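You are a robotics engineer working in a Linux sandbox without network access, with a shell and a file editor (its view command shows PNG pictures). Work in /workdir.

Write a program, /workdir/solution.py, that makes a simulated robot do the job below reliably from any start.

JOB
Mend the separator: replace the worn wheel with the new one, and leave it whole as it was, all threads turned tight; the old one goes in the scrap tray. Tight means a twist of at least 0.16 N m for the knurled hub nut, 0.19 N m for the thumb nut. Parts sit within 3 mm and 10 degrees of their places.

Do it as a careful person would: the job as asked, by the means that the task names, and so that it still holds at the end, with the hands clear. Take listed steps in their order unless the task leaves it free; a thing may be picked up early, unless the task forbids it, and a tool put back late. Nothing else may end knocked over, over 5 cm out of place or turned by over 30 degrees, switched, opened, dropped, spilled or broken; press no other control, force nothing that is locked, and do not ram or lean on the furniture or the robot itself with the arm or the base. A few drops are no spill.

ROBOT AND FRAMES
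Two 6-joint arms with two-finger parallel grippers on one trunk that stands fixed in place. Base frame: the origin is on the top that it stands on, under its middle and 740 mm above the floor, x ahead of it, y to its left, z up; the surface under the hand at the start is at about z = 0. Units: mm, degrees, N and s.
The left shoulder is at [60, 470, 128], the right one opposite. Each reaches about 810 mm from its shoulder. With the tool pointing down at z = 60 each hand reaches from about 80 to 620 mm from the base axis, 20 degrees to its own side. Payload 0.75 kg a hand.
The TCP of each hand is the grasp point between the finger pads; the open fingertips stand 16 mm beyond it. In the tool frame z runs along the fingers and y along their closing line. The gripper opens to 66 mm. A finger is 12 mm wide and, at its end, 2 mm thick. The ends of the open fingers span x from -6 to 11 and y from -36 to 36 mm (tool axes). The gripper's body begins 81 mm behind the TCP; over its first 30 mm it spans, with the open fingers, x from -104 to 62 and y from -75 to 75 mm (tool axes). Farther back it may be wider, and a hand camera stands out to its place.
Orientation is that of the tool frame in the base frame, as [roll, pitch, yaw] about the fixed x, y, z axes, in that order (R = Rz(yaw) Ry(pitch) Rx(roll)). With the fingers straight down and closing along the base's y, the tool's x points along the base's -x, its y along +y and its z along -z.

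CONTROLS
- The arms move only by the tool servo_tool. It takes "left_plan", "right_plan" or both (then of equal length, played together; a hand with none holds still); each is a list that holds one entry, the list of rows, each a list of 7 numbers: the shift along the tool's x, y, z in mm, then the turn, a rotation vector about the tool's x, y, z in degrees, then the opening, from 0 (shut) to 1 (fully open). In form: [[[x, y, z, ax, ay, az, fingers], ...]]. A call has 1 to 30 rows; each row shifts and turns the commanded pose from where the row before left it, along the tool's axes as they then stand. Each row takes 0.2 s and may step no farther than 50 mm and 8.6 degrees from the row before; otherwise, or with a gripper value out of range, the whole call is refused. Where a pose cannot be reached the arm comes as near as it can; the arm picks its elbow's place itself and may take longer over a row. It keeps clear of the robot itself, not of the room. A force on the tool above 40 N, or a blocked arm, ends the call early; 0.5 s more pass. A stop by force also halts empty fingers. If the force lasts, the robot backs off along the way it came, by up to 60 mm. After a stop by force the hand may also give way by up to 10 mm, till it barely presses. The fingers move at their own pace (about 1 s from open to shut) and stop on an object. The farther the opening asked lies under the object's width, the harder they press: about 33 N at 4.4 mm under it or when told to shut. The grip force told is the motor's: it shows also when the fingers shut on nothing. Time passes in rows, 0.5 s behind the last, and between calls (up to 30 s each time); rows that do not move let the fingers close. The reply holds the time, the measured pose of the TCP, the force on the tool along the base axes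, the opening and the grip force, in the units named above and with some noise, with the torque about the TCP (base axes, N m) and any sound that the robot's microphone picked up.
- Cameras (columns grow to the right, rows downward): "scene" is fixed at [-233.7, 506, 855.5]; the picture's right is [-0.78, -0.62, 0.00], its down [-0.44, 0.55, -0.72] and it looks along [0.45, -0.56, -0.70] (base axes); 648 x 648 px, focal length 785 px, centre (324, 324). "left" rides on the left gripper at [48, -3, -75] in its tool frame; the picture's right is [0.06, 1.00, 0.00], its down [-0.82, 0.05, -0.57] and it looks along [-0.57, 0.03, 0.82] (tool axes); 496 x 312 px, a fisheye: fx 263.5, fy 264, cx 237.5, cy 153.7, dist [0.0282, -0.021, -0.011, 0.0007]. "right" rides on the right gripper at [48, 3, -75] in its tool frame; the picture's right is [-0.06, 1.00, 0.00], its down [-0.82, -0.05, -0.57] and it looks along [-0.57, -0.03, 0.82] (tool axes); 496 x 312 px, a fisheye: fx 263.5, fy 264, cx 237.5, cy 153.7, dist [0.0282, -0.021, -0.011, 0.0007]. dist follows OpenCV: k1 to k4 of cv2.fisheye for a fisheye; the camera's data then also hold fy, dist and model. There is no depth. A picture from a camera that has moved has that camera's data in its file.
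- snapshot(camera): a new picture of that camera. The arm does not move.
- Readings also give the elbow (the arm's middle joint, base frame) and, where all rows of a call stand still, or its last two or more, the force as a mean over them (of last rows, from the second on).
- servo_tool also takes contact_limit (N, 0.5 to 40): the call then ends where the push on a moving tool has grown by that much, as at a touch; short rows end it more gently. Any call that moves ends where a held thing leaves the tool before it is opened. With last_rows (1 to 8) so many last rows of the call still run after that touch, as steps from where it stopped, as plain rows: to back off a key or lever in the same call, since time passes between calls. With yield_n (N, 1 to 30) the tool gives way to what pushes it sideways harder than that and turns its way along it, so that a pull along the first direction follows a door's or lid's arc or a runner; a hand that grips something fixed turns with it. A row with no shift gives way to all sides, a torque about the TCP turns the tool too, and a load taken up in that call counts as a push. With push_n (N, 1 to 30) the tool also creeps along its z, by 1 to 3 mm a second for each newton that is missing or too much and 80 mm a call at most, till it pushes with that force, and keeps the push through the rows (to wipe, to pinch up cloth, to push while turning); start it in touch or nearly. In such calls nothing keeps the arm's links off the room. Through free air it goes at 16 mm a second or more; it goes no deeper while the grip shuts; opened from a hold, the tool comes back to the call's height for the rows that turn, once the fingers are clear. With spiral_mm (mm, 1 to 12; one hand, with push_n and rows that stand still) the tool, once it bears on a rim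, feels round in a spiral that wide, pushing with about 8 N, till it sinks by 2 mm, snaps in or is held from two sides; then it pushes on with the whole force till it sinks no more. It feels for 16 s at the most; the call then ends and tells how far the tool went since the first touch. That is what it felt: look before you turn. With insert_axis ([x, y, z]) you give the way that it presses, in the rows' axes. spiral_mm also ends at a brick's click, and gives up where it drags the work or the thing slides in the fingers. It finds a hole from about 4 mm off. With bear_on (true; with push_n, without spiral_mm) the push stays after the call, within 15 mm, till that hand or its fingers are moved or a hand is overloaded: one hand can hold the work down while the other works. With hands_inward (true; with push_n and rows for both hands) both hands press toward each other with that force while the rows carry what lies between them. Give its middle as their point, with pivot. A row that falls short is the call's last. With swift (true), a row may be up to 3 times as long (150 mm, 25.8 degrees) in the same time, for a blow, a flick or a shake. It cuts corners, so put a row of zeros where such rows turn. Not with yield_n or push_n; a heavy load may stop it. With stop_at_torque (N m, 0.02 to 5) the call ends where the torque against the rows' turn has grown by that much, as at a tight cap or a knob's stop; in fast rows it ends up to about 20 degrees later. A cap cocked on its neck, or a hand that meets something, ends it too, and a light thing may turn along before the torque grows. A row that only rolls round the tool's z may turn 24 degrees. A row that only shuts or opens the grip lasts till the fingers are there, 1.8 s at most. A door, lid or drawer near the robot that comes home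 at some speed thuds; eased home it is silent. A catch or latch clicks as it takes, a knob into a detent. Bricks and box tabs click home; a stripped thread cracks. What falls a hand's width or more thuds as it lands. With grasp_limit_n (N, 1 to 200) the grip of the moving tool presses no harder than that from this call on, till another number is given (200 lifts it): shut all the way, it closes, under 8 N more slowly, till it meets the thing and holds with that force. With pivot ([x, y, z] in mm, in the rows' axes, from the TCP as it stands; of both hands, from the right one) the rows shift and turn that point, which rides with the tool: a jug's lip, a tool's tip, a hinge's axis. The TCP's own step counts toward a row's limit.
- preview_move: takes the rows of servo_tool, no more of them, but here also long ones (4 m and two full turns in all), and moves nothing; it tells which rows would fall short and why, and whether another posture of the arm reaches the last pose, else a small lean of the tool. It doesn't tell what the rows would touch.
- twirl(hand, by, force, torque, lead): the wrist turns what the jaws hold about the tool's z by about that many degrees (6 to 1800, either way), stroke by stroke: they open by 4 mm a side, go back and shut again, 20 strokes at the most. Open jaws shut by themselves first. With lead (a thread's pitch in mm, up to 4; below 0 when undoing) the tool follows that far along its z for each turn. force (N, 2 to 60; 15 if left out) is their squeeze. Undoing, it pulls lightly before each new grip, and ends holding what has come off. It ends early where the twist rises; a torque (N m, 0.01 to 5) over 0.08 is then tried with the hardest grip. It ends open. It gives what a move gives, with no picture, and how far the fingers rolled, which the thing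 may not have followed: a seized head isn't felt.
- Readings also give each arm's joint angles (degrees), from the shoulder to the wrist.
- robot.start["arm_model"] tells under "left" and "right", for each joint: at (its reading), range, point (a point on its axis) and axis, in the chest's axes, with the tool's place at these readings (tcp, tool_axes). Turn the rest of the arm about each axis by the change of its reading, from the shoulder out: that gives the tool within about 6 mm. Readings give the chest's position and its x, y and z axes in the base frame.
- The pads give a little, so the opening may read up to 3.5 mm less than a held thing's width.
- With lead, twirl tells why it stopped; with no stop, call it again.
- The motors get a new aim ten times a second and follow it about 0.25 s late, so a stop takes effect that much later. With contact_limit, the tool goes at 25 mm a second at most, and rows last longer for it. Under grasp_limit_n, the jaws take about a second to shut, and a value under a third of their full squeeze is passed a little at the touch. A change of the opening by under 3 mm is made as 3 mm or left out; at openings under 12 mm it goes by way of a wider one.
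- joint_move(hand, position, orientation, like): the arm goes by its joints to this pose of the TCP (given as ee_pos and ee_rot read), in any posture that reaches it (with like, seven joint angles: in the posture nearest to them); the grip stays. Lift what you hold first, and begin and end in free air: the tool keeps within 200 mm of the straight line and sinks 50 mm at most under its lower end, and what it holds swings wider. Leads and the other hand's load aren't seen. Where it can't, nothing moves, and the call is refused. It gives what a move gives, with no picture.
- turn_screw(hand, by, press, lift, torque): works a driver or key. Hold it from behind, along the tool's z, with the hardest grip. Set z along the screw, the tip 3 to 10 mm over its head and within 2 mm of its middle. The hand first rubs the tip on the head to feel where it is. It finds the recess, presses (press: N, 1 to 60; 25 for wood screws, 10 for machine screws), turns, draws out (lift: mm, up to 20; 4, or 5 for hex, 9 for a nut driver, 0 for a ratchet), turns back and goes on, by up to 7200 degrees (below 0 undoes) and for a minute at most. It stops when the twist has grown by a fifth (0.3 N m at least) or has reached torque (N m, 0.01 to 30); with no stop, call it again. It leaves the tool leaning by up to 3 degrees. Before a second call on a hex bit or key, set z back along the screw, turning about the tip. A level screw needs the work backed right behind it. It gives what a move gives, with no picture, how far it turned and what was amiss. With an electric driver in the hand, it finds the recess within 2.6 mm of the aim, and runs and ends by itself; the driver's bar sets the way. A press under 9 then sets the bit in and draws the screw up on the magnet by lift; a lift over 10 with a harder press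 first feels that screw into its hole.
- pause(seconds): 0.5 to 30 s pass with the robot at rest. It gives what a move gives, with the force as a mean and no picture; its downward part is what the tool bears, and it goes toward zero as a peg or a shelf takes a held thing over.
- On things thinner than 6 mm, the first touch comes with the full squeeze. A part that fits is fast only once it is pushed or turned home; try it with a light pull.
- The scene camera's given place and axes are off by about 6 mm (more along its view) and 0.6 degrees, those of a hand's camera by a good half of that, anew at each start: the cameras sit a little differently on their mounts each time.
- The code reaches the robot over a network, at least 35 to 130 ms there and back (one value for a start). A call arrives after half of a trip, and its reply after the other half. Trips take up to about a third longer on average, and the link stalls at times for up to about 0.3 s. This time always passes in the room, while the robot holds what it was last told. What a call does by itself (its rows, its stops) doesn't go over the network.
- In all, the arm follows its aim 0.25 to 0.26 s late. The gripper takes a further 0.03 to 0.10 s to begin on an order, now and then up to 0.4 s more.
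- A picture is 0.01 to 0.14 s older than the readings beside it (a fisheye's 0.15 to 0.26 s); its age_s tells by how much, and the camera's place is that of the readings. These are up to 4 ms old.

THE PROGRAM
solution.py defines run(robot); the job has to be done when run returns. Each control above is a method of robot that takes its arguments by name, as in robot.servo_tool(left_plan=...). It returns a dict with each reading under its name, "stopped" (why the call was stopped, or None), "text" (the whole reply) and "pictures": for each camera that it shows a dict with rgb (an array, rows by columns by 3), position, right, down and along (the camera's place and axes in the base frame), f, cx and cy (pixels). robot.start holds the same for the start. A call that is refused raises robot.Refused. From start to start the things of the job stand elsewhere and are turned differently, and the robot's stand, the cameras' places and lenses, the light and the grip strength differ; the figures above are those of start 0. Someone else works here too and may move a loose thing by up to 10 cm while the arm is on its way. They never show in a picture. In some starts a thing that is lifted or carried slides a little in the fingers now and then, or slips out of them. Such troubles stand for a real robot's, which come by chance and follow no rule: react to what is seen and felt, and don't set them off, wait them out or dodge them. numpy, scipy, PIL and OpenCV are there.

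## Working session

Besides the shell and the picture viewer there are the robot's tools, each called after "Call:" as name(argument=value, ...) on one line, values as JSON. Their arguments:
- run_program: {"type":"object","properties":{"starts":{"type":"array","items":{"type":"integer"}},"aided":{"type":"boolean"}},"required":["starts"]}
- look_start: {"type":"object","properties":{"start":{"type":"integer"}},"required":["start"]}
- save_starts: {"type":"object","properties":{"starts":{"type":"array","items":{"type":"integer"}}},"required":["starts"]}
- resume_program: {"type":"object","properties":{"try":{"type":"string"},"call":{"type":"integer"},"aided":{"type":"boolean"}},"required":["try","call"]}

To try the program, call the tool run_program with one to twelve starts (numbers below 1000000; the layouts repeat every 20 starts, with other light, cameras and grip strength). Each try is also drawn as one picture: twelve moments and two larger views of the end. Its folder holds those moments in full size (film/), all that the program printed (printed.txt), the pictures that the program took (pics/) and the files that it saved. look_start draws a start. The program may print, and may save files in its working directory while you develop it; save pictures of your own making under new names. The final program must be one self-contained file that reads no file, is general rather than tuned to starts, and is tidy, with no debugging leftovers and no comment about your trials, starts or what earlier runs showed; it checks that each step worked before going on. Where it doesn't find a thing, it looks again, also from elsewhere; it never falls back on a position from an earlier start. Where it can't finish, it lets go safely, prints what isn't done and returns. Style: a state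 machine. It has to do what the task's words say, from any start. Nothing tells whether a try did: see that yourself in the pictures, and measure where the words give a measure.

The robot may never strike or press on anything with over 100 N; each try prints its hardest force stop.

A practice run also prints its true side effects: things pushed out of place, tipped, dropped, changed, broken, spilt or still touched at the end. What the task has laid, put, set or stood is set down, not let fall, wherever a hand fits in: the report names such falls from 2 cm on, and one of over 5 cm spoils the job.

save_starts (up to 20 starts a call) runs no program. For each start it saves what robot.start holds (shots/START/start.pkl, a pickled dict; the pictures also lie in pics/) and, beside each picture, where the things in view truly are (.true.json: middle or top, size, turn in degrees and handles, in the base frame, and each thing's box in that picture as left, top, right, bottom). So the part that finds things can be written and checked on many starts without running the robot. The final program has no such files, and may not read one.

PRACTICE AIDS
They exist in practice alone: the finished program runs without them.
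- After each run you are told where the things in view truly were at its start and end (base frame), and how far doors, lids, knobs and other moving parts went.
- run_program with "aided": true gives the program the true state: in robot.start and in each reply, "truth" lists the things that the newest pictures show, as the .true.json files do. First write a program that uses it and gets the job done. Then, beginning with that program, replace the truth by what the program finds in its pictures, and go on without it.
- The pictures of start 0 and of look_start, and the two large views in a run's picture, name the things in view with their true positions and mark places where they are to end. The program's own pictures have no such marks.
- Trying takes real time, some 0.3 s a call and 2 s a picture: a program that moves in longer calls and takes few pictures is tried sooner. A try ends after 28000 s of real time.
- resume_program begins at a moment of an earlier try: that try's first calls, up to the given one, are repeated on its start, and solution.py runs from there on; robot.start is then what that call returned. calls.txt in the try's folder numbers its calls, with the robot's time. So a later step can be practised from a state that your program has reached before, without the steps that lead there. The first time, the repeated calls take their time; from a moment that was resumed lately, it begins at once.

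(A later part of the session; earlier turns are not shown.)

```bash
cd /workdir && sed -n 1,250p src/g_bench.py
```

```text
# ------------------------------------------------------------------------------------- bench

WORK_MIDDLE, WORK_REACH = np.array([250.0, 60.0, 0.0]), 380.0     # the part of the table searched
HOVER = 45.0                                # a hand looks at a part from this far off its grasp
TILTS = range(-45, 46, 9)                   # of a hand that takes a part as it lies
# How far a thing may be shifted and turned from where it is thought to be.
ON_TABLE, ON_SEAT = (4, 4, 1.2, 0.6, 0.6, 8), (0.5, 0.5, 4, 1.5, 1.5, 3)
LYING, ANYHOW = (4, 4, 1.5, 8, 8, 10), (4, 4, 3, 9, 9, 10)
# Looks at the separator that calibrate an arm: how far back, how high, and the hand's yaw.
CALIBRATION = ((45, 225, 0), (85, 190, 0), (50, 195, 50), (50, 195, -60), (35, 185, 0))


def site_of(values):
    x, y, yaw = values[SITE]
    return upright((x, y, 0), yaw)


def stands(placed):
    """Whether a part stands upright on the table, or on the floor of the tray."""
    return lean_of(placed) < 8 and placed[2, 3] < TRAY_FLOOR + 5


def backed_off(tool, distance=HOVER):
    return tool @ pose((0, 0, -distance))


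class Bench:
    """What stands where; how the hands get about in it, and how they find things."""

    def __init__(self, robot):
        self.robot = robot
        self.left, self.right = Arm(robot, "left"), Arm(robot, "right")
        self.base, self.site = base_shape(), None       # the separator's body, and its pose
        self.fixed = [(trunk_shape([self.left.shoulder, self.right.shoulder]), np.eye(4))]
        self.tray = Part("scrap tray", tray_shape(), ((0, -15), (105, 38)), period=180, where=LOST)
        wheel = dict(seat=(0, 0, PLATE_TOP), hold=30, width=30, turns=SIDE_TURNS, leans=(0, 90, 137, 180))
        self.worn = Part("worn wheel", wheel_shape(27.8), ((0, 35), (120, 80)), **wheel)
        self.wheel = Part("new wheel", wheel_shape(28.3), ((0, 78), (999, 300)), period=360,
                          marked=wheel_shape(28.3, True), where=LOST, **wheel)
        self.guard = Part("wheel guard", guard_shape(), ((45, 55), (999, 115)), (0, 0, 112), 31.5, 17.5,
                          period=180, leans=(0, 30, 138, 160))
        thumb = dict(hold=22.5, width=25.5, leans=(0, 47, 90, 180), pitch=1.0, twist=0.19)
        self.thumb_nuts = [Part(f"{side} thumb nut", thumb_nut_shape(), ((0, -15), (90, 35)), (0, y, 117),
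                                **thumb) for side, y in (("right", -POST), ("left", POST))]
        collar = Part("spacer collar", collar_shape(), ((0, -300), (999, -5)), (0, 0, 72), 19, 25, SIDE_TURNS,
                      leans=(0, 90))
        hub_nut = Part("hub nut", hub_nut_shape(), ((60, -10), (999, 85)), (0, 0, 83), 21, 29.5, leans=(0, 90),
                       pitch=1.25, twist=0.16)
        self.stack = [collar, hub_nut, self.guard, *self.thumb_nuts]    # all that follows the wheel
        self.parts = [self.worn, self.wheel, *self.stack]
        self.overview = []                  # the left arm's first views of the table
        self.unknown = []                   # what a hand has met where nothing was known to be

    def seat(self, part, rise=0.0):
        return self.site @ pose(np.add(part.seat, (0, 0, rise)))

    def things(self, but=None):
        """All that is known to stand on the table, as shapes with their poses."""
        return self.fixed + [(part.shape, part.pose) for part in (*self.parts, self.tray)
                             if part is not but and part.pose is not None and part.where not in (HELD, LOST)]

    def hiding(self, arm, but):
        """All that may hide a thing from an arm's camera."""
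        held = [(arm.load.shape, arm.load_pose)] if arm.load and arm.load is not but else []
        return self.things(but) + held

    # getting about

    def gap(self, points, but=None):
        """How far these points stay from all that stands about."""
        middle, gaps = points.mean(0), [50.0]
        span = norm(points[:, :2] - middle[:2]).max() + 50
        for shape, placed in self.things(but) + self.unknown:
            if norm(placed[:2, 3] - middle[:2]) < span + shape.radius:
                gaps.append(shape.gap(carry(inverse(placed), points)))
        return min(gaps)

    def hand_gap(self, tool, part, width):
        """The room round a hand that opens on a part; its fingertips need the least."""
        points = hand_points(min(width + 12, FULL_OPEN))
        tips, rest = carry(tool, points[points[:, 2] >= 0]), carry(tool, points[points[:, 2] < 0])
        return min(3 * self.gap(tips, part), self.gap(rest, part), 2 * rest[:, 2].min())

    def route(self, arm, target):
        """Poses that lead to a target: up, across at the lowest clear height or round the pole, down."""
        points = hand_points(min(max(arm.opening, arm.grip * FULL_OPEN), FULL_OPEN))
        if arm.load:
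            points = np.vstack([points, carry(arm.offset, arm.load.shape.corners)])

        def room(tool):
            swept = carry(tool, points)
            return min(self.gap(swept), swept[:, 2].min())

        def at(stop, level):
            x, y, wrist, *tilt = stop
            return arm.within_reach(hand_down((x, y, level), arm.bearing((x, y)) + wrist, tilt))

        def climbs(tool, stop, level):
            rise = at(stop, level)[:3, 3] - tool[:3, 3]
            least = min(room(tool), 2)
            return all(room(shifted(tool, unit(rise) * far)) >= least for far in np.arange(15, norm(rise), 15))

        start, end = (np.r_[one[:2, 3], arm.wrist(one), tilt_of(one)] for one in (arm.pose, target))
        aside = np.maximum((start + end)[:2] / 2, (190, -np.inf))
        detour = [start, np.r_[aside, start[2:]], np.r_[aside, end[2:]], end]
        lowest, best = max(arm.place[2], target[2, 3]), (-1.0, None)
        for level in [lowest, *(z for z in (100, 140, 170, 185, 210) if z > lowest + 5)]:
            if not (climbs(arm.pose, start, level) and climbs(target, end, level)):
                break
            for stops in ([start, end], detour):
                way = [at(start, level)]
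                for one, other in zip(stops, stops[1:]):
                    count = int(max(norm((other - one)[:2]) / 30, norm((other - one)[2:]) / 8)) + 1
                    way += [at(stop, level) for stop in np.linspace(one, other, count + 1)[1:]]
                gap = min(map(room, way))
                if gap > 12:
                    return way
                if gap > best[0] + 1:
                    best = gap, way
        if best[0] < 2:
            raise Trouble(f"there is no clear way to {np.round(target[:3, 3])}")
        return best[1]

    def travel(self, arm, target, rest=0):
        other = self.right if arm is self.left else self.left
        if abs(other.place[1] - other.shoulder[1]) > 120:
            self.withdraw(other)
        self.go(arm, target, rest)

    def go(self, arm, target, rest=0):
        way, here = self.route(arm, target), arm.pose
        way = [one for one in way if min(norm(difference(one, end)) for end in (here, target)) > 4]
        arm.move(*way, target, rest=rest)

    def withdraw(self, arm):
        """Take a hand up in front of its own shoulder, out of the other's way."""
        self.go(arm, hand_down((arm.shoulder[0] + 240, 0.93 * arm.shoulder[1], 270)))

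    # looking

    def looks(self, arm, place, height, aside=0.0):
        """Views of a place from above and from several sides, as far as the hand has room."""
        farthest = WORK_MIDDLE[0] + 90 if self.site is None else self.site[0, 3] + 40
        for yaw in (0, -90, 90, 180):
            spot = np.r_[place[:2], height] + rot((0, 0, yaw)) @ (-30, aside, 0)
            spot[0] = min(spot[0], farthest)
            tool = arm.within_reach(hand_down(spot, yaw), 15)
            eye = inverse(tool @ arm.mount(arm.values))
            column, row = Lens(arm.lens_data).project(carry(eye, place))
            if (arm.reaches(tool, 14) and 20 < column < 476 and 25 < row < 200
                    and self.gap(carry(tool, hand_points(FULL_OPEN))) > 15):
                arm.grip = 0.0 if arm.load else 1.0
                self.travel(arm, tool, rest=2)
                yield arm.view()

    def look_at(self, arm, place, height, aside=0.0):
        for view in self.looks(arm, place, height, aside):
            return view
        raise Trouble(f"the {arm.side} hand can't look at {np.round(place)}")

    def nearer(self, place):
        """The arm that is to look at a place: the left one wherever it gets near."""
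        nearest = self.left.within_reach(hand_down((*place[:2], 80)))
        return self.left if norm(nearest[:2, 3] - place[:2]) < 70 else self.right

    def views(self, near=None):
        """Views of the table, one after the other, each with the middle and reach to search."""
        if near is None:
            yield from ((view, WORK_MIDDLE, WORK_REACH) for view in self.overview)
        else:
            near, arm = np.r_[near[:2], 0], self.nearer(near)
            aside = -170 if arm.load else 0
            yield from ((view, near, 170.0) for view in islice(self.looks(arm, near, 220, aside), 2))
            self.withdraw(arm)
        data = self.robot.snapshot(camera="scene")["pictures"]["scene"]
        yield View(Picture(data), Lens(data), camera_pose(data)), WORK_MIDDLE, WORK_REACH
        for arm, rows in ((self.left, (250, 20)), (self.right, (-200,))):
            for y in rows:
                for x in (360, 260, 160, 70):
                    place = np.array([x, y, 0.0])
                    yield from ((view, place, 260.0) for view in islice(self.looks(arm, place, 220), 1))

    def measure(self, views, part, guess, others):
        """Fit a part near a guess. Gives how well it fits, from 0 to 1, and its pose."""
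        if stands(guess):
            placed, support = fit_pose(views, part.shape, guess, ON_TABLE, others, reaches=(8, 5, 3, 2))
        else:
            spread = ANYHOW if part.underside(guess) > 2 else LYING
            placed, support = fit_pose(views, part.shape, guess, spread, others, pivot=pose(part.middle(guess)))
        if stands(placed):
            placed = upright(placed[:3, 3], yaw_of(placed))
            if part.marked and support > 0.5:
                placed = best_turn(views, part.marked, placed, np.arange(0, 360, 2.5))
                placed = fit_pose(views, part.marked, placed, (1, 1, 0.5, 0.1, 0.1, 2), others)[0]
        return support, placed

    def vacant(self, part, placed):
        """Whether a part can lie so: in nothing else, and not in the air."""
        corners = carry(placed, part.shape.corners)
        return part is self.tray or (self.gap(part.middle(placed)[None], part) > 1
                                     and -7 < min(corners[:, 2].min(), self.gap(corners, part)) < 8)

    def sight(self, arm, view, part, reach):
        """A thing's pose, sought within `reach` of where it was; None if it isn't there."""
        last = part.pose
        middle = part.middle(last) * (1, 1, 0)
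        turns = np.arange(-30, 31, 6) if part.period == 180 or lean_of(last) > 20 else (0,)
        rests = [upright((0, 0, 0), turn) @ shifted(last, -middle) for turn in turns]
        for _, guess in view.search(part, middle, reach, rests):
            if self.vacant(part, guess):
                support, placed = self.measure([view], part, guess, self.hiding(arm, part))
                if support > 0.6:
                    return placed
        return None

    def likely(self, view, part, centre, reach, leans):
        """Poses in which one view may show a part, on the table or on the separator; the best first."""
        areas = [(centre, reach, leans)]
        if part.pose is not None and part is not self.tray and norm(centre - self.site[:3, 3]) < reach + 80:
            levels = [PLATE_TOP + 1, PLATE_TOP + 10, 117.0]
            areas += [(self.site[:3, 3] + (0, 0, z), 80, (*leans, 25)) for z in levels]
        found = []
        for middle, span, tried in areas:
            for lean in tried:
                for score, guess in view.search(part, middle, span, part.rests(lean)):
                    if score > 0.22 and self.vacant(part, guess):
                        support, placed = self.measure([view], part, guess, self.things(part))
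                        found.append((score + support + 0.05 * stands(placed), placed))
        return [placed for merit, placed in sorted(found, key=lambda entry: -entry[0]) if merit > 0.9]

    def pinpoint(self, part, guess, leans):
        """Look at a place from several sides. Gives the part's pose, if the views agree on one there."""
        shape, place = part.shape, part.middle(guess)
        arm = self.ready(self.nearer(place))
        views = list(islice(self.looks(arm, place, max(place[2] + 100, 165), -170 if arm.load else 0), 3))
        step = 1.2 + min(shape.radius, 40) / 12
        shifts = grid((24, step), (24, step), (10, 5)) + (*place[:2], 5 * round(part.underside(guess) / 5))
        shifts, found = shifts[shifts[:, 2] > -1], []
        for lean in leans if views else ():
            blur = max(1.4, round(200 * step / norm(views[0].camera[:3, 3] - place)))
            rests = part.rests(lean, yaw_of(guess) + np.arange(-12, 13, 6))
            scores = np.array([sum(view.scores([(shape, shifted(rest, shifts.mean(0)))], shifts - shifts.mean(0),
                                               blur, 40, True) for view in views) for rest in rests])
            for level in (shifts[:, 2] < 1, shifts[:, 2] > 1):
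                if level.any():
                    rest, shift = np.unravel_index((scores * level).argmax(), scores.shape)
                    support, placed = self.measure(views, part, shifted(rests[rest], shifts[shift]),
                                                   self.hiding(arm, part))
```

```bash
cd /workdir && sed -n 251,490p src/g_bench.py
```

```text
                    coloured = np.concatenate([view.coloured(part, placed) for view in views])
                    if support > 0.55 and coloured.sum() > 0.35 * len(coloured) and self.vacant(part, placed):
                        found.append((support + 0.05 * stands(placed) + 0.03 * (shifts[shift, 2] < 1), placed))
        return max(found, key=lambda entry: entry[0])[1] if found else None

    def locate(self, part):
        """Find a thing: near where it was last, then everywhere. One that has fallen may lie anyhow."""
        fallen = part.pose is not None and part is not self.tray
        leans = np.arange(0, part.leans[-1] + 1, 22.5) if fallen else (0,)
        tried = []
        for view, centre, reach in self.views(None if part.pose is None else part.pose[:3, 3]):
            for guess in self.likely(view, part, centre, reach, part.leans if fallen else (0,))[:4]:
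                if all(norm(part.middle(guess) - place) > 18 for place in tried):
                    tried.append(part.middle(guess))
                    placed = self.pinpoint(part, guess, leans)
                    if placed is not None:
                        return placed
        raise Trouble(f"the {part.name} can't be found")

    def see_seated(self, view, part, rises=(0.0,)):
        """How far a part stands above its seat, on its peg; None if it isn't seen there."""
        fits = [fit_pose([view], part.shape, self.seat(part, rise), ON_SEAT, self.things(part)) for rise in rises]
        placed, support = max(fits, key=lambda fit: fit[1])
        return placed[2, 3] - part.seat[2] if support > 0.6 and lean_of(placed) < 6 else None

    def look_at_seat(self, part):
        """The same, looked at from above and, failing that, from another side."""
        for view in islice(self.looks(self.left, self.seat(part)[:3, 3], max(part.peg + 60, 170)), 2):
            rise = self.see_seated(view, part, range(0, 17, 4))
            if rise is not None:
                return rise
        return None

    def see_grip(self, arm):
        """Measure the part in the fingers; whether it could be made out."""
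        view, part, tool = arm.view(), arm.load, arm.pose
        guess, pinch = arm.load_pose, tool @ pose((0, 0, TIP - 3))
        marked = part.period and lean_of(guess) < 20
        shape = (marked and part.marked) or part.shape
        shifts = grid((4.8, 0.6), (1.2, 0.6), (9, 1.5))
        scores = view.scores([(shape, guess)], shifts @ tool[:3, :3].T) - 0.004 * norm(shifts)
        start = shifts[scores.argmax()]
        if marked:
            moved = shifted(guess, tool[:3, :3] @ start)
            guess = shifted(best_turn([view], shape, moved, np.arange(-12, 12.1, 1.5)), -tool[:3, :3] @ start)
        placed, support = fit_pose([view], shape, guess, (3, 1, 4, 1.5, 4, 3), (), start, pinch)
        change = difference(placed, guess)
        if abs(change[2]) < 1.8 and norm(change[3:5]) < 3:
            placed, support = fit_pose([view], shape, guess, (2, 1, 0.6, 0.7, 0.7, 3), (), start * (1, 1, 0), pinch)
        if support > 0.5:
            arm.offset = inverse(tool) @ placed
        return support > 0.5

    def in_tray(self, part):
        return (np.abs(carry(inverse(self.tray.pose), part.middle(part.pose))) < (50, 65, 35)).all()

    def note(self, part, placed):
        """Note where a thing was seen, and what that means for it."""
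        if placed is None:
            part.where = LOST
            return
        part.pose, part.where = placed, LOOSE
        if part is self.worn and self.in_tray(part):
            part.where = SCRAPPED
        elif part is not self.tray and (self.in_tray(part) or self.fitting_grasp(part, placed) is None):
            part.where = ASTRAY

    # the separator

    def find_separator(self):
        """Find the separator by its guard, and calibrate the left arm on it."""
        guard = pose(self.guard.seat)
        rests = [upright((0, 0, guard[2, 3]), yaw) for yaw in range(-18, 19, 6)]
        start = self.left.view(self.robot.start["pictures"]["left"]), WORK_MIDDLE, WORK_REACH
        for view, centre, reach in chain([start], self.views()):
            for score, guess in view.search(self.guard, centre, reach, rests, 1):
                if score > 0.5 and self.calibrate(self.left, guess @ inverse(guard)):
                    self.fixed += [(self.base, self.site), self.find_leaflet()]
                    return
        raise Trouble("the separator can't be found")

    def find_leaflet(self):
        """The leaflet's shape, and the pose behind the separator in which the first views show it."""
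        shape, shifts, found = leaflet_shape(), grid((120, 6), (200, 10), (0, 1)), []
        for yaw in np.arange(-20, 21, 2.5):
            placed = self.site @ upright((170, 0, 0), yaw) @ pose(turn=(0, -LEAFLET_SLOPE, 0))
            scores = sum(view.scores([(shape, placed)], shifts, 2.5, anywhere=True) for view in self.overview)
            found.append((scores.max(), shifted(placed, shifts[scores.argmax()])))
        return shape, max(found, key=lambda entry: entry[0])[1]

    def calibrate(self, arm, guess):
        """Calibrate an arm on views of the separator; the left one also fixes its place."""
        before = arm.values.copy(), arm.covariance.copy()
        mounted = [part for part in self.parts if part.where == SEATED]
        sought = self.guard if self.guard in mounted else None

        def things(values, _):
            site = site_of(values)
            return [(part.shape, site @ pose(part.seat)) for part in mounted] + [(self.base, site)]

        arm.values[SITE] = *guess[:2, 3], yaw_of(guess)
        if arm is self.right:
            arm.covariance[SITE, SITE] = np.diag([1.5, 1.5, 0.3]) ** 2
        good, taken = 0, []
        for back, height, turn in CALIBRATION:
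            site = site_of(arm.values)
            yaw = turn if arm is self.left else 70 + 0.7 * turn
            place = carry(site @ upright((0, 0, 0), yaw), (-back, 0, height))
            arm.grip = 1.0
            self.travel(arm, arm.within_reach(hand_down(place, yaw_of(site) + yaw), 15), rest=2)
            view, start = arm.view(), arm.values.copy()
            taken.append((view, arm.joints))
            if not good:
                shifts = grid((39, 1.5), (39, 1.5), (16, 4))
                mark = (sought.shape, site @ pose(sought.seat)) if sought else (self.base, site)
                shift = shifts[view.scores([mark], shifts, most=80).argmax()]
                start[SITE][:2] += shift[:2]
                start[STAND][0] -= shift[2]
            reaches = (10, 8, 6, 4, 3, 2, 2) if good < 2 else (6, 4, 3, 2, 2)
            good += arm.learn(view.picture, things, start, reaches)
        if good < 4:
            arm.values, arm.covariance = before
            return False
        if arm is self.left:
            self.site = site_of(arm.values)
            self.overview = [View(view.picture, view.lens, arm.true_pose(joints) @ arm.mount(arm.values))
                             for view, joints in (taken[2], taken[3], taken[0])]
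            for part in mounted:
                part.pose = self.seat(part)
        arm.calibrated = True
        return True

    def ready(self, arm):
        if not arm.calibrated and not self.calibrate(arm, self.site):
            raise Trouble(f"the {arm.side} arm can't be calibrated")
        return arm

    # choosing

    def feasible(self, arm, part, tool, width, room=8.0):
        """Whether a hand reaches a grasp, and has room there and on the way in."""
        return all(arm.reaches(one) and self.hand_gap(one, part, width) > room
                   for one in (tool, backed_off(tool)))

    def fitting_grasp(self, part, placed):
        """A pose in which the left hand can take a standing part, and then put it on."""
        seat = self.seat(part)
        for turn in part.turns if stands(placed) else ():
            tool = part.grasp(placed, yaw_of(placed) + turn)
            if (self.feasible(self.left, part, tool, part.width)
                    and (part.pitch or self.left.reaches(part.grasp(seat, yaw_of(seat) + turn)))):
                return tool
        return None

    def any_grasp(self, arm, part, placed, room):
        """A tool pose on a part, as nearly from its top as there is room for, and the width there."""
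        def rank(grasp):
            tool = grasp[0]
            return self.askew(part, placed, tool) + 40 * abs(tool[2, 1]) + 5 * abs(tool[2, 0])

        grasps = [part.pinch(placed, closing, tilt) for closing in part.closings(placed) for tilt in TILTS]
        for tool, width in sorted(grasps, key=rank):
            lowest = carry(tool, (3, 0, TIP))[2] - (width / 2 + 8) * abs(tool[2, 1])
            if (lean_of(tool) > 127 and width < FULL_OPEN - 8 and lowest > part.underside(placed)
                    and self.feasible(arm, part, tool, width, room)):
                return tool, width
        return None

    def rough_grasp(self, part):
        """An arm that gets at a part as it lies, its tool pose, and the width there."""
        for room in (10, 4, 1.5):
            grasps = [(arm, self.any_grasp(arm, part, part.pose, room)) for arm in (self.left, self.right)]
            grasps = [(arm, *grasp) for arm, grasp in grasps if grasp]
            if grasps:
                return min(grasps, key=lambda grasp: round(self.askew(part, part.pose, grasp[1]) / 12))
        raise Trouble(f"no hand gets at the {part.name}")

    @staticmethod
    def askew(part, placed, tool):
        """The angle between the fingers and the way down a part's axis."""
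        angle = 180 - lean_of(inverse(tool) @ placed)
        return min(angle, 180 - angle) if part.leans[-1] == 90 else angle

    def releases(self, arm):
        """How the held part can be set down, as (its pose on letting go, its pose at rest).

        It is turned toward upright as far as the table leaves room for the tilted hand; failing that,
        onto its side.
        """
        part, tool = arm.load, hand_down((0, 0, 0))
        held, hand = tool @ arm.offset, hand_points(arm.opening + 14)
        if part.leans[-1] == 90 and held[2, 2] < 0:
            held = held @ pose(2 * part.shape.middle, (180, 0, 0))
            arm.offset = inverse(tool) @ held
        axis = held[:3, 2]
        goals = [((0, 0, 1), 80)] if part is self.guard else [((0, 0, 1), 30), (unit(axis * (1, 1, 0)), 8)]
        for goal, slack in (*goals, ((0, 0, -1), 30), (axis, 1)):
            angle = np.degrees(np.arccos(np.clip(axis @ goal, -1, 1)))
            pivot = unit(np.cross(axis, goal))
            for turn in np.arange(min(angle, 66), angle - slack, -3):
                placed = part.grounded(pose(turn=turn * pivot) @ held)
                if carry(placed @ inverse(arm.offset), hand[hand[:, 2] < 0])[:, 2].min() > 9:
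                    rest = part.grounded(pose(turn=angle * pivot) @ held)
                    yield [shifted(one, -part.middle(one) * (1, 1, 0)) for one in (placed, rest)]
                    break

    def free_spot(self, arm):
        """Where to set the held part down: on the robot's side of the separator, with room round it."""
        part, centre = arm.load, self.site[:3, 3]
        spots = centre + grid((280, 20), (280, 20), (0, 1))
        spots = spots[(spots[:, 0] > 50) & (spots[:, 0] < centre[0] + 20)]
        spots = sorted(spots, key=lambda spot: norm(spot - centre - (-80, 40, 0)))
        spots = [spot for spot in spots if self.gap(spot + np.array([(0, 0, 5), (0, 0, 20)])) > 40]
        for (release, rest), room in product(self.releases(arm), (32, 16, 12)):
            for spot, yaw in product(spots, range(0, -360, -45)):
                placed, resting = upright(spot, yaw) @ release, upright(spot, yaw) @ rest
                if (self.gap(carry(resting, part.shape.corners)) > room
                        and self.feasible(arm, part, placed @ inverse(arm.offset), arm.span, room / 2.5)
                        and (room < 16 or self.handy(part, resting))):
                    return placed, resting
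        raise Trouble(f"there is no room for the {part.name}")

    def handy(self, part, placed):
        """Whether a part that lies so can be taken as is needed next, and is in no other's way."""
        if stands(placed):
            if self.fitting_grasp(part, placed) is None:
                return False
        else:
            grasp = self.any_grasp(self.left, part, placed, 8)
            if grasp is None or self.askew(part, placed, grasp[0]) > lean_of(placed) - 35:
                return False
        self.unknown.append((part.shape, placed))
        sooner = [other for other in self.parts[:self.parts.index(part)] if other.where == LOOSE]
        free = all(self.fitting_grasp(other, other.pose) is not None for other in sooner)
        self.unknown.pop()
        return free
```

```bash
cd /workdir && cat src/h_job.py
```

```text
# --------------------------------------------------------------------------------------- job

THREAD_TURNS = 6.0                          # a nut leaves its thread after about so many turns
STROKE = 2 * WRIST_LIMIT
TWIST_MARGIN = 0.10                         # nuts are turned this much tighter than they must be
SEAT_MARGIN = 3.2                           # a part measured higher than this isn't on its seat
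MOST_TROUBLES, MOST_REPEATS, MOST_STEPS = 20, 4, 200


class Job:
    """The state machine. Each state is a method, and returns the next one, or None at the end."""

    def __init__(self, robot):
        self.robot, self.bench = robot, Bench(robot)
        self.arm, self.part = self.bench.left, None     # the arm at work, and the part in question
        self.drags = []                     # the wrist's own friction, as read in free turns

    def run(self):
        state, troubles = self.survey, Counter()
        for _ in range(MOST_STEPS):
            try:
                state = state()
            except (Trouble, self.robot.Refused) as trouble:
                print(f"{state.__name__}: {trouble}")
                troubles[str(trouble)] += 1
                hopeless = troubles[str(trouble)] >= MOST_REPEATS or sum(troubles.values()) > MOST_TROUBLES
                state = None if hopeless else self.recover
            if state is None:
                break
        self.finish()

    # states

    def survey(self):
        """Calibrate the hand cameras, and find the separator."""
        bench = self.bench
        for arm in (bench.left, bench.right):
            if not arm.find_fingers(self.robot.start["pictures"][arm.side]):
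                bench.withdraw(arm)
                if not arm.find_fingers():
                    raise Trouble(f"the {arm.side} camera doesn't see its fingers")
        bench.find_separator()
        return self.choose

    def choose(self):
        """Pick the next step from where the parts are."""
        bench = self.bench
        if bench.site is None:
            return self.survey
        self.arm = bench.left
        clamped = [bench.guard for nut in bench.thumb_nuts if nut.where == SEATED]
        for where, part in product((LOST, ASTRAY), (bench.tray, *bench.parts)):
            if part.where == where and (where == LOST or part not in clamped):
                self.part = part
                return self.find if where == LOST else self.fetch
        due = [part for part in (bench.wheel, *bench.stack) if not part.done]
        above = [part for part in bench.parts if due and part.where == SEATED
                 and (part is bench.worn or part.seat[2] > due[0].seat[2])]
        if above:
            self.part = above[-1]
            return self.unscrew if self.part.pitch else self.lift_off
        if bench.worn.where != SCRAPPED:
            self.part = bench.worn
            return self.fetch
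        if not due:
            return self.inspect
        self.part = due[0]
        return self.screw_down if self.part.where == SEATED else self.fetch

    def find(self):
        """Look for a thing whose place isn't known: on its peg, if it was near that, or elsewhere."""
        bench, part = self.bench, self.part
        if part is not bench.tray and part.pose is not None:
            near_peg = norm((part.pose - bench.seat(part))[:2, 3]) < 25
            rise = bench.look_at_seat(part) if near_peg else None
            if rise is not None:
                return self.found_on_peg(rise)
        bench.note(part, bench.locate(part))
        return self.choose

    def unscrew(self):
        """Turn a nut back, stroke by stroke, till a light pull lifts it."""
        arm, part = self.arm, self.part
        part.tight = False
        self.approach(arm.bearing(part.pose[:3, 3]) - WRIST_LIMIT)
        for _ in range(13):
            self.regrip(-WRIST_LIMIT)
            self.turn_nut(STROKE)
            if arm.moment[2] > -0.2:
                self.follow_thread(STROKE)
            if self.turns_left() > 0.85 * THREAD_TURNS and self.comes_free():
                return self.draw_off
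        raise Trouble(f"the {part.name} doesn't come off")

    def lift_off(self):
        """Take hold of a part that only rests on its seat."""
        part = self.part
        yaw = yaw_of(part.pose) + part.turns[0]
        self.approach(yaw)
        self.arm.settle(part.grasp(part.pose, yaw))
        self.close_on_part(part.width)
        return self.draw_off

    def draw_off(self):
        """Draw the gripped part up, clear of its stud or spindle."""
        bench, arm, part = self.bench, self.arm, self.part
        self.take_up()
        above = bench.seat(part, part.peg + 10 - part.seat[2])
        arm.move(part.grasp(above, yaw_of(arm.pose)), step=5)
        return self.scrap if part is bench.worn else self.park

    def park(self):
        """Set the held part down on a free spot of the table, as nearly upright as can be."""
        placed, resting = self.bench.free_spot(self.arm)
        try:
            self.set_down(placed, resting)
        except Trouble:
            if self.arm.load:
                self.bench.unknown.append((self.part.shape, resting))
            raise
        return self.choose

    def scrap(self):
        """Set the worn wheel down in the scrap tray."""
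        bench, arm, part, tray = self.bench, self.arm, self.part, self.bench.tray
        bench.note(tray, bench.sight(arm, bench.look_at(arm, tray.pose[:3, 3], 175, -170), tray, 20))
        if tray.where == LOST:
            bench.note(tray, bench.locate(tray))
        for turn in ANY_TURN:
            held = hand_down((0, 0, 0), yaw_of(tray.pose) + turn) @ arm.offset
            placed = part.grounded(shifted(held, tray.pose[:3, 3] - part.middle(held)), TRAY_FLOOR)
            if bench.feasible(arm, part, placed @ inverse(arm.offset), arm.span):
                self.set_down(placed, placed)
                return self.choose
        raise Trouble("the hand has no room at the scrap tray")

    def fetch(self):
        """Look at a part from close by, and pick it up."""
        bench, part = self.bench, self.part
        tool = bench.fitting_grasp(part, part.pose) if part.where == LOOSE else None
        direct = tool is not None
        arm, tool, width = (bench.left, tool, part.width) if direct else bench.rough_grasp(part)
        self.arm = bench.ready(arm)
        arm.grip = (width + 16) / FULL_OPEN
        bench.travel(arm, backed_off(tool), rest=2)
        last = part.pose
        seen = bench.sight(arm, arm.view(), part, 22 if stands(last) else 7)
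        part.missed = seen is None and stands(last) and not part.missed
        if part.missed:
            part.where = LOST
            return self.choose
        seen = last if seen is None else seen
        bench.note(part, seen)
        shift, turn = part.middle(seen) - part.middle(last), difference(seen, last)[5]
        if norm(shift) > 8 or abs(turn) > (8 if stands(seen) else 20):
            return self.choose
        tool = shifted(tool, shift, (0, 0, turn))
        arm.grip = (width + 12) / FULL_OPEN
        arm.move(backed_off(tool, 20))
        self.reach_round(tool)
        arm.settle(tool)
        self.close_on_part(width)
        self.take_up()
        arm.move(backed_off(arm.pose, 32), step=12)
        if part is bench.worn and arm is bench.left:
            return self.scrap
        return self.put_on if direct else self.park

    def put_on(self):
        """Thread the held part over its stud or spindle; where it lands on the tip, feel for the way."""
        bench, arm, part = self.bench, self.arm, self.part
        bench.travel(arm, self.over_peg(18), rest=1)
        for attempt in range(4):
            bench.see_grip(arm)
            if (abs(arm.offset[2, 3] - part.hold) > 5 or lean_of(arm.offset) < 175
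                    or part.pitch and norm(arm.offset[:2, 3]) > 2.8):
                print(f"the {part.name} sits badly in the fingers")
                return self.park
            arm.move(self.over_peg(5), step=8)
            arm.settle(self.over_peg(4), within=0.8, height=2.8)
            if attempt or part.pitch:
                arm.push(8, spiral_mm=3)
            else:
                arm.push(6)
            if part.pitch:
                return self.start_thread
            if arm.load_pose[2, 3] < part.peg - 4:
                return self.press_home
            arm.move(self.over_peg(18), step=5, rest=1)
        raise Trouble(f"the {part.name} doesn't go on")

    def press_home(self):
        """Work a part down to its seat. Turning it to and fro lets the wheel find the drive pin."""
        bench, arm, part = self.bench, self.arm, self.part

        def rise():
            return arm.load_pose[2, 3] - part.seat[2]

        if rise() > SEAT_MARGIN + (PIN_TOP - PLATE_TOP) * (part is bench.wheel):
            arm.push(8, spiral_mm=3)
        for turn in () if part is bench.guard else (6, -12, 19, -26):
            if rise() > SEAT_MARGIN:
                arm.roll(turn, step=1.0, push_n=6, stop_at_torque=0.2)
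                arm.push(8)
        if rise() > SEAT_MARGIN:
            raise Trouble(f"the {part.name} stops above its seat")
        self.let_go()
        return self.check_seated

    def start_thread(self):
        """Give a nut its first turn under a light push, and try it with a pull."""
        arm, part = self.arm, self.part
        offset, arm.load = arm.offset, None
        part.where, part.pose = SEATED, self.bench.seat(part, THREAD_TURNS * part.pitch)
        self.turn_nut(-WRIST_LIMIT - arm.wrist(arm.pose), step=16, push_n=5, stop_at_torque=0.15)
        if arm.stopped:
            print(f"the {part.name} is cocked on its thread")
            return self.unscrew
        if self.comes_free():
            arm.load, arm.offset, part.where = part, offset, HELD
            raise Trouble(f"the {part.name} hasn't taken its thread")
        self.follow_thread(-STROKE)
        return self.screw_down

    def screw_down(self):
        """Run a nut down with a light grip till the twist rises; then turn it tight."""
        arm, part = self.arm, self.part
        if norm(arm.place - part.grasp(part.pose, 0)[:3, 3]) > 8:
            self.approach(arm.bearing(part.pose[:3, 3]) + WRIST_LIMIT)
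        early = 0
        for _ in range(10):
            self.regrip(WRIST_LIMIT, force=14)
            self.turn_nut(-STROKE, step=20 if self.turns_left() > 2.5 else 11, stop_at_torque=0.1)
            self.follow_thread(arm.wrist(arm.pose) - WRIST_LIMIT)
            stiff = arm.stopped or arm.moment[2] > self.drag() + 0.1
            if stiff and self.turns_left() > 2:
                early += 1
                if early > 2:
                    break
            elif (stiff or self.turns_left() == 0) and self.tighten():
                part.tight = True
                self.let_go()
                return self.check_seated
        part.where = LOST
        raise Trouble(f"the {part.name} doesn't run down")

    def check_seated(self):
        """See from above how the part just put on sits."""
        rise = self.rise_in(self.arm.view())
        return self.choose if rise < SEAT_MARGIN else self.found_on_peg(rise)

    def inspect(self):
        """A last look at the guard with its nuts, and at the worn wheel in the tray."""
        bench, arm = self.bench, self.arm
        view = bench.look_at(arm, bench.guard.pose[:3, 3], 195)
        for part in (bench.guard, *bench.thumb_nuts):
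            self.part = part
            rise = self.rise_in(view)
            if rise > SEAT_MARGIN:
                return self.found_on_peg(rise)
        view = bench.look_at(arm, bench.tray.pose[:3, 3], 175)
        for part in (bench.tray, bench.worn):
            bench.note(part, bench.sight(arm, view, part, 30))
        return None if bench.worn.where == SCRAPPED and bench.tray.where == LOOSE else self.choose

    def recover(self):
        """After a trouble: draw the hand back, and carry on with what it still holds."""
        arm = self.arm
        if not arm.load and arm.grip == 0:
            arm.open(arm.opening + 12, grasp_limit_n=200)
        arm.move(arm.within_reach(backed_off(arm.pose, np.clip(175 - arm.place[2], 0, 65))), step=6)
        if not arm.load:
            return self.choose
        self.part = arm.load
        return self.park

    def finish(self):
        """Set down what is still held, take the hands clear, and tell what isn't done."""
        bench = self.bench
        steps = [self.recover] if self.arm.grip == 0 else []
        steps += [self.park] if self.arm.load else []
        for step in (*steps, partial(bench.withdraw, bench.left), partial(bench.withdraw, bench.right)):
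            try:
                step()
            except (Trouble, self.robot.Refused) as trouble:
                print(f"finish: {trouble}")
        undone = [] if bench.worn.where == SCRAPPED else ["the worn wheel isn't in the scrap tray"]
        for part in (bench.wheel, *bench.stack):
            if part.where != SEATED:
                undone.append(f"the {part.name} isn't on its seat")
            elif part.pitch and not part.tight:
                undone.append(f"the {part.name} hasn't been turned tight")
        print("Not done: " + "; ".join(undone) + "." if undone else "The separator is mended.")

    # what several states share

    def rise_in(self, view):
        """How far the part stands above its seat; a view that doesn't show it down is checked by others."""
        part = self.part
        rise = self.bench.see_seated(view, part)
        if rise is None or rise > SEAT_MARGIN:
            rise = self.bench.look_at_seat(part)
        if rise is None:
            part.where, part.tight = LOST, False
            raise Trouble(f"the {part.name} isn't seen on its seat")
        return rise

    def found_on_peg(self, rise):
        """Note how high a part was seen on its peg. One that isn't down is taken off again."""
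        part = self.part
        part.where, part.tight = SEATED, False
        if rise < SEAT_MARGIN:
            part.pose = self.bench.seat(part)
            return self.choose
        print(f"the {part.name} stands {rise:.0f} mm above its seat")
        part.pose = self.bench.seat(part, rise)
        return self.unscrew if part.pitch else self.lift_off

    def approach(self, yaw):
        """Bring the open fingers down round the part on its peg."""
        arm, part = self.arm, self.part
        if arm.grip == 0:
            arm.open(part.width + 12)
        arm.grip = (part.width + 12) / FULL_OPEN
        self.bench.travel(arm, part.grasp(part.pose, yaw, 22))
        self.reach_round(part.grasp(part.pose, yaw))

    def reach_round(self, tool):
        """Go the last bit to a grasp, feeling for anything in the way."""
        self.arm.lower(tool, tool[2, 3] + 4, limit=12)
        if self.arm.place[2] > tool[2, 3] + 5:
            self.part.where = LOST
            raise Trouble(f"the fingers met something above the {self.part.name}")

    def close_on_part(self, width, force=200):
        self.arm.shut(force)
        if not max(width - 6, 1.5) < self.arm.opening < width + 2.5:
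            self.part.where, self.part.tight = LOST, False
            raise Trouble(f"the fingers missed the {self.part.name}")

    def take_up(self):
        """Note that the gripped part now goes with the hand, midway between the fingers."""
        arm, part = self.arm, self.part
        arm.load, part.where = part, HELD
        arm.offset = inverse(arm.pose) @ part.pose
        arm.offset[1, 3] -= part.middle(arm.offset)[1]

    def over_peg(self, height):
        """The tool pose that holds the part over its peg: turned as it was, or a nut for a full stroke."""
        arm, part = self.arm, self.part
        seat = self.bench.seat(part)
        wound = arm.bearing(seat[:3, 3]) + WRIST_LIMIT - yaw_of(arm.pose) + yaw_of(arm.load_pose)
        placed = upright((*seat[:2, 3], part.peg + height), wound if part.pitch else yaw_of(seat))
        return placed @ inverse(arm.offset)

    def let_go(self):
        arm, part = self.arm, self.part
        arm.open(part.width + 16, grasp_limit_n=200)
        part.where, part.pose = SEATED, self.bench.seat(part)
        arm.settle(part.grasp(part.pose, yaw_of(arm.pose)), within=3, height=8)
        arm.move(part.grasp(part.pose, yaw_of(arm.pose), 40), step=15, rest=1)

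    def set_down(self, placed, resting):
        """Lower the held part into a pose, let go, and look at it."""
        bench, arm, part = self.bench, self.arm, self.part
        in_hand = inverse(arm.offset)

        def tool(above):
            return shifted(placed, (0, 0, above)) @ in_hand

        def height():
            return carry(arm.load_pose, part.shape.corners)[:, 2].min() - level

        level = carry(placed, part.shape.corners)[:, 2].min()
        bench.travel(arm, tool(34 if level > 1 else 22), rest=1)
        bench.see_grip(arm)
        floor = arm.place[2] - height()
        arm.lower(shifted(tool(0), (0, 0, floor - tool(0)[2, 3] - 8)), floor + 2.5)
        if height() > 9:
            raise Trouble(f"something is in the way of the {part.name} at {np.round(placed[:2, 3])}")
        part.pose = shifted(resting, (part.middle(arm.load_pose) - part.middle(placed)) * (1, 1, 0))
        part.where = LOOSE
        arm.open(arm.opening + 15)
        arm.move(backed_off(arm.pose), step=15, rest=1)
        bench.note(part, bench.sight(arm, arm.view(), part, 20))

    def regrip(self, wrist, force=200):
        """Let go of the nut, turn the wrist to this angle, and take the nut again."""
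        arm, part = self.arm, self.part
        if arm.grip == 0:
            arm.open(part.width + 11)
        turn = wrist - arm.wrist(arm.pose)
        if abs(turn) > 5:
            arm.roll(turn)
        if abs(turn) > 90:
            self.drags.append(-arm.moment[2] * np.sign(turn))
        arm.settle(part.grasp(part.pose, yaw_of(arm.pose)), within=1.2, height=1.5, tries=4)
        self.close_on_part(part.width, force)

    def turn_nut(self, turn, **options):
        self.arm.roll(turn, **options)
        if self.arm.opening < self.part.width - 6:
            self.part.where = LOST
            raise Trouble(f"the fingers have slipped off the {self.part.name}")

    def drag(self):
        return max(float(np.mean(self.drags)), 0.03) if self.drags else 0.08

    def turns_left(self):
        """How many turns a nut stands above its seat."""
        return (self.part.pose[2, 3] - self.part.seat[2]) / self.part.pitch

    def follow_thread(self, turn):
        """Note how far a nut has risen, or sunk, by a turn."""
        turns = np.clip(self.turns_left() + turn / 360, 0, THREAD_TURNS)
        self.part.pose = self.bench.seat(self.part, turns * self.part.pitch)

    def comes_free(self):
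        """Pull lightly at the gripped nut; whether it came up."""
        arm, part = self.arm, self.part
        start, pulled = arm.place, 0.0
        for pull in (4.5, 2, 2, 2, 2, 2):
            arm.nudge((0, 0, pull))
            pulled += pull
            if arm.place[2] > start[2] + 2.5:
                part.pose = shifted(part.pose, arm.place - start)
                return True
            if arm.force[2] < -10:
                break
        arm.nudge((0, 0, -pulled), step=6)
        return False

    def tighten(self):
        """Turn the nut on in small steps with the full grip; whether the twist has reached its goal.

        Where the fingers slip short of the margin, a twist well above the least will do.
        """
        arm, part = self.arm, self.part
        self.regrip(max(arm.wrist(arm.pose), 45))
        least, twists = part.twist + self.drag(), [0.0]
        while arm.wrist(arm.pose) > 10 - WRIST_LIMIT and sum(twist > least for twist in twists) < 25:
            self.turn_nut(-np.clip((least + TWIST_MARGIN - twists[-1]) / 0.04, 2, 5), step=2.5, rest=3)
            twists.append(arm.moment[2])
            if np.mean(twists[-2:]) > least + TWIST_MARGIN:
                return True
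        return np.mean(sorted(twists)[-10:]) > least + TWIST_MARGIN / 2


def run(robot):
    Job(robot).run()
```

```bash
cd /workdir && cat dev/hooks.py dev/off.py dev/plan_test.py dev/fall_test.py dev/ed.py dev/py
```

```text
# ---- dev hooks
import pickle, os, time, sys
import builtins
_out=[]
def _tr(*a,**k):
    if not _out: _out.append(open('trace.txt','w'))
    builtins.print(*a,file=_out[0],flush=True)
np.set_printoptions(precision=2,suppress=True,linewidth=200)
class Recorder:
    def __init__(s,robot):
        s.robot=robot; s.start=robot.start; s.Refused=robot.Refused; s.n=0; s.f=open('log.pkl','wb'); pickle.dump(('start',{},robot.start),s.f); s.truth=robot.start.get('truth'); s.t=0; s.last=robot.start
    def __getattr__(s,name):
        def call(**kw):
            r=getattr(s.robot,name)(**kw); s.n+=1; pickle.dump((name,kw,r),s.f); s.f.flush()
            if r.get('truth'): s.truth=r['truth']
            if 't' in r: s.t=r['t']; s.last=r
            extra=[l for l in r['text'].split('\n') if not l.startswith(('left_','right_','chest','t:','taken','stops so far','left joints allow','right joints allow','hardest press'))]
            if extra and not (r['stopped'] and 'asked' in r['stopped']): _tr('   [%d %s]'%(s.n,name),(r['stopped'] or ' | '.join(extra))[:300])
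            return r
        return call
def overlay(picture,lens,things,scale=2):
    img=cv2.resize((255*np.clip(picture.rgb/230,0,1)**.8).astype(np.uint8),None,fx=scale,fy=scale,interpolation=cv2.INTER_CUBIC)
    for i in range(len(things)):
        for p in seen_edges(picture,lens,things[i:]+things[:i])[1]:
            cv2.circle(img,tuple(np.round(((p+.5)*scale-.5)*16).astype(int)),14,[(0,255,0),(255,0,255),(255,255,0),(0,255,255)][i%4],-1,cv2.LINE_AA,4)
    return img
def save_img(name,img): cv2.imwrite(name,img[...,::-1])
def read_log(path):
    out=[]
    with open(path,'rb') as f:
        while True:
            try: out.append(pickle.load(f))
            except EOFError: return out
import sys,glob,pickle; sys.path.insert(0,'/workdir/dev')
from lib import *
class Fake:
    Refused=Exception
    def __init__(s,start): s.start=start
_logs={}
def log(run):
    if run not in _logs:
        _logs.clear(); _logs[run]=read_log(f'/workdir/runs/{run}/log.pkl')
    return _logs[run]
def states(run):
    return sorted((int(f.split('/')[-1].split('_')[0]),f) for f in glob.glob(f'/workdir/runs/{run}/states/*.pkl'))
def bench_at(run,n,after=False):
    """Bench with the state saved last before call n (or first after), arms at the readings of call n."""
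    L=log(run); b=Bench(Fake(pickle.load(open(f'/workdir/runs/{run}/start.pkl','rb'))))
    S=states(run); f=[f for k,f in S if k>=n][0] if after else [f for k,f in S if k<n][-1]
    s=pickle.load(open(f,'rb'))[1]; b.site=s['site']; b.fixed+=[] if b.site is None else [(b.base,b.site)]+[(leaflet_shape(),f) for f in s.get('fixed',[])[2:]]; names={p.name:p for p in (*b.parts,b.tray)}
    for p,v in zip((*b.parts,b.tray),s['parts']): p.where,p.pose,p.tight=v[:3]
    m=n
    while 'left_ee_pos' not in L[m][2]: m-=1
    for a in (b.left,b.right):
        a.__dict__.update(s['arms'][a.side]); a.load=names.get(a.load); a.take(dict(stopped=None,text='',**{k:v for k,v in L[m][2].items() if k not in('stopped','text')}))
    return b
def view_at(run,n,after=False):
    b=bench_at(run,n,after); r=log(run)[n][2]; side=list(r['pictures'])[0]; d=r['pictures'][side]
    if side=='scene': return b,None,View(Picture(d),Lens(d),camera_pose(d))
    arm=getattr(b,side); return b,arm,arm.view(d)
def snaps(run): return [n for n,(name,kw,r) in enumerate(log(run)) if name=='snapshot']
def rectify(view,frame,half,z=0,res=6):
    """Picture of the plane at height z of a frame; x up, y left."""
    a=np.arange(half,-half,-1/res); X,Y=np.meshgrid(a,a,indexing='ij'); P=carry(view.to_camera@frame,np.stack([X,Y,0*X+z],-1))
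    px=view.lens.project(P).astype(np.float32); img=cv2.remap(view.picture.rgb,px,None,cv2.INTER_CUBIC)
    return (255*np.clip(img/230,0,1)**.8).astype(np.uint8)
def tile(imgs,cols):
    h=max(i.shape[0] for i in imgs); w=max(i.shape[1] for i in imgs); rows=-(-len(imgs)//cols); out=np.zeros((h*rows,w*cols,3),np.uint8)
    for k,i in enumerate(imgs): out[k//cols*h:k//cols*h+i.shape[0],k%cols*w:k%cols*w+i.shape[1]]=i
    return out
from off import *
import time
W={0:(160,-38,-178),1:(105,2,92),2:(147,7,-55),3:(163,59,120),4:(315,-177,-176),5:(263,-109,111),6:(219,29,80),7:(199,147,-30),8:(277,-82,-87),9:(204,-112,33),10:(333,-132,-110),11:(379,-141,-127),12:(286,-115,164),13:(377,-129,119),14:(283,-118,-139),15:(243,193,-20),16:(156,-88,31),17:(337,-144,-71),18:(174,68,54),19:(366,-135,4)}
def put(arm,T):
    q=arm.joints
    for sh in np.linspace(0,1,9)[1:]:
        pass
    arm.joints=arm.solve(T,q)
def walk(b,arm,T):
    for one in [*b.route(arm,T),T]:
        here=arm.pose; d=difference(one,here)
        for sh in (.25,.5,.75,1): arm.joints=arm.solve(shifted(here,sh*d[:3],sh*d[3:]),arm.joints)
        assert ((arm.joints>arm.limits[:,0])&(arm.joints<arm.limits[:,1])).all(),('limit',arm.joints)
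def carry_to(b,arm,p,tool,width):
    arm.opening=width+12; arm.grip=0; walk(b,arm,backed_off(tool)); walk(b,arm,tool)
    arm.load=p; arm.offset=inverse(tool)@p.pose; p.where=HELD; arm.opening=arm.span=width-2
    arm.joints=arm.solve(backed_off(tool,32),arm.joints)
    pl,rest=b.free_spot(arm); T=pl@inverse(arm.offset); walk(b,arm,shifted(T,(0,0,22))); arm.load=None; arm.joints=arm.solve(backed_off(T),arm.joints); b.note(p,rest); return rest
for s,(x,y,yaw) in W.items():
    if len(sys.argv)>1 and str(s) not in sys.argv[1:]: continue
    X=230 if s in(5,15,16) else 280 if s in (0,13) else 330
    b=Bench(Fake(pickle.load(open(f'shots/{s}/start.pkl','rb'))))
    b.site=upright((X,60,0)); b.fixed+=[(b.base,b.site),(leaflet_shape(),b.site@pickle.load(open('/tmp/leaf.pkl','rb'))[s])]; b.tray.pose=upright((X+10,320,0)); b.tray.where=LOOSE
    for p in b.parts:
        if p.where==SEATED: p.pose=b.seat(p)
    t0=time.process_time()
    b.note(b.wheel,upright((x,y,0),yaw+90))
    msg=f'{s} {b.wheel.where}'
    try:
        if b.wheel.where==ASTRAY:
            arm,tool,width=b.rough_grasp(b.wheel); msg+=f' {arm.side[0]} t{tilt_of(tool)[1]:.0f}'
            rest=carry_to(b,arm,b.wheel,tool,width); msg+=f'->{(rest[:2,3]-(X,60)).astype(int)}{b.wheel.where[0]}'
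            walk(b,arm,hand_down((arm.shoulder[0] + 240, 0.93 * arm.shoulder[1], 270)))
        arm=b.left
        for p in b.stack[::-1]:
            rest=carry_to(b,arm,p,p.grasp(p.pose,p.turns[0]),p.width); msg+=f' {(rest[:2,3]-(X,60)).round().astype(int)}{p.where[0]}'
        b.worn.where=SCRAPPED; b.worn.pose=upright((X+10,320,4))
        for p in (b.wheel,*b.stack):
            tool=b.fitting_grasp(p,p.pose); arm.opening=p.width+16; walk(b,arm,backed_off(tool)); arm.joints=arm.solve(backed_off(tool,32),arm.joints)
            arm.load=p; arm.offset=inverse(tool)@p.pose; p.where=HELD; arm.opening=p.width; seat=b.seat(p)
            yw=0 if not p.pitch else arm.bearing(seat[:3,3])+WRIST_LIMIT-yaw_of(arm.pose)+yaw_of(arm.load_pose)
            walk(b,arm,upright((*seat[:2,3],p.peg+18),yw)@inverse(arm.offset)); arm.load=None; p.where=SEATED; p.pose=seat
        msg+=' ok'
    except (Trouble,AssertionError,TypeError) as e: msg+=' TROUBLE '+p.name+' '+str(e)
    print(msg,f'{time.process_time()-t0:.0f}s',flush=True)
from fall import *
import time
# plan the whole righting of fallen parts, assuming each step goes as planned
C=Counter(); F=pickle.load(open('/workdir/dev/falls.pkl','rb')); part=int(sys.argv[1]); of=int(sys.argv[2])
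for n,(s,k,P) in list(enumerate(F))[part::of]:
    if len(sys.argv)>3 and str(k) not in sys.argv[3]: continue
    b,p=scene(s,k,None); rel=p.middle(P)-b.site[:3,3]; low=p.underside(P)
    if norm(rel)>400: continue
    where='table' if low<8 else 'plate' if low<100 else 'top'; L=lean_of(P); t0=time.process_time()
    if p.leans[-1]==90 and L>90: P=P@pose(2*p.shape.middle,(180,0,0))
    if stands(P): P=upright(P[:3,3],yaw_of(P))
    b.note(p,P); steps=''
    try:
        while p.where==ASTRAY:
            if len(steps)>60: raise Trouble('endless')
            arm,tool,width=b.rough_grasp(p); steps+=f' {arm.side[0]}{180-lean_of(tool):.0f}/{width:.0f}'
            arm.load=p; arm.offset=inverse(tool)@p.pose; p.where=HELD; arm.opening=arm.span=width-2
            pl,rest=b.free_spot(arm); arm.load=None; b.note(p,rest); steps+=f'>{lean_of(pl):.0f}>{lean_of(rest):.0f}'
        r='ok%d'%steps.count('/')
    except Trouble as e: r='FAIL'; steps+=' '+str(e)
    if r=='FAIL' or steps.count('/')>3: print(n,int(b.site[0,3]),p.name,rel.round(),f'lean {L:.0f}',steps,f'{time.process_time()-t0:.0f}s',flush=True)
    C[(p.name[-8:],r)]+=1
for k in sorted(C): print(k,C[k])
def sub(p,*pairs):
    p='/workdir/'+p; s=open(p).read()
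    for a,b in pairs:
        assert s.count(a)==1,(p,a,s.count(a)); s=s.replace(a,b)
    open(p,'w').write(s)
def between(p,a,b,new):
    p='/workdir/'+p; s=open(p).read(); assert s.count(a)==1,(a,s.count(a)); i=s.index(a); j=s.index(b,i) if b else len(s)
    open(p,'w').write(s[:i]+new+s[j:])
#!/bin/bash
PYTHONPATH=/workdir/dev:$PYTHONPATH exec python3 "$@"
```

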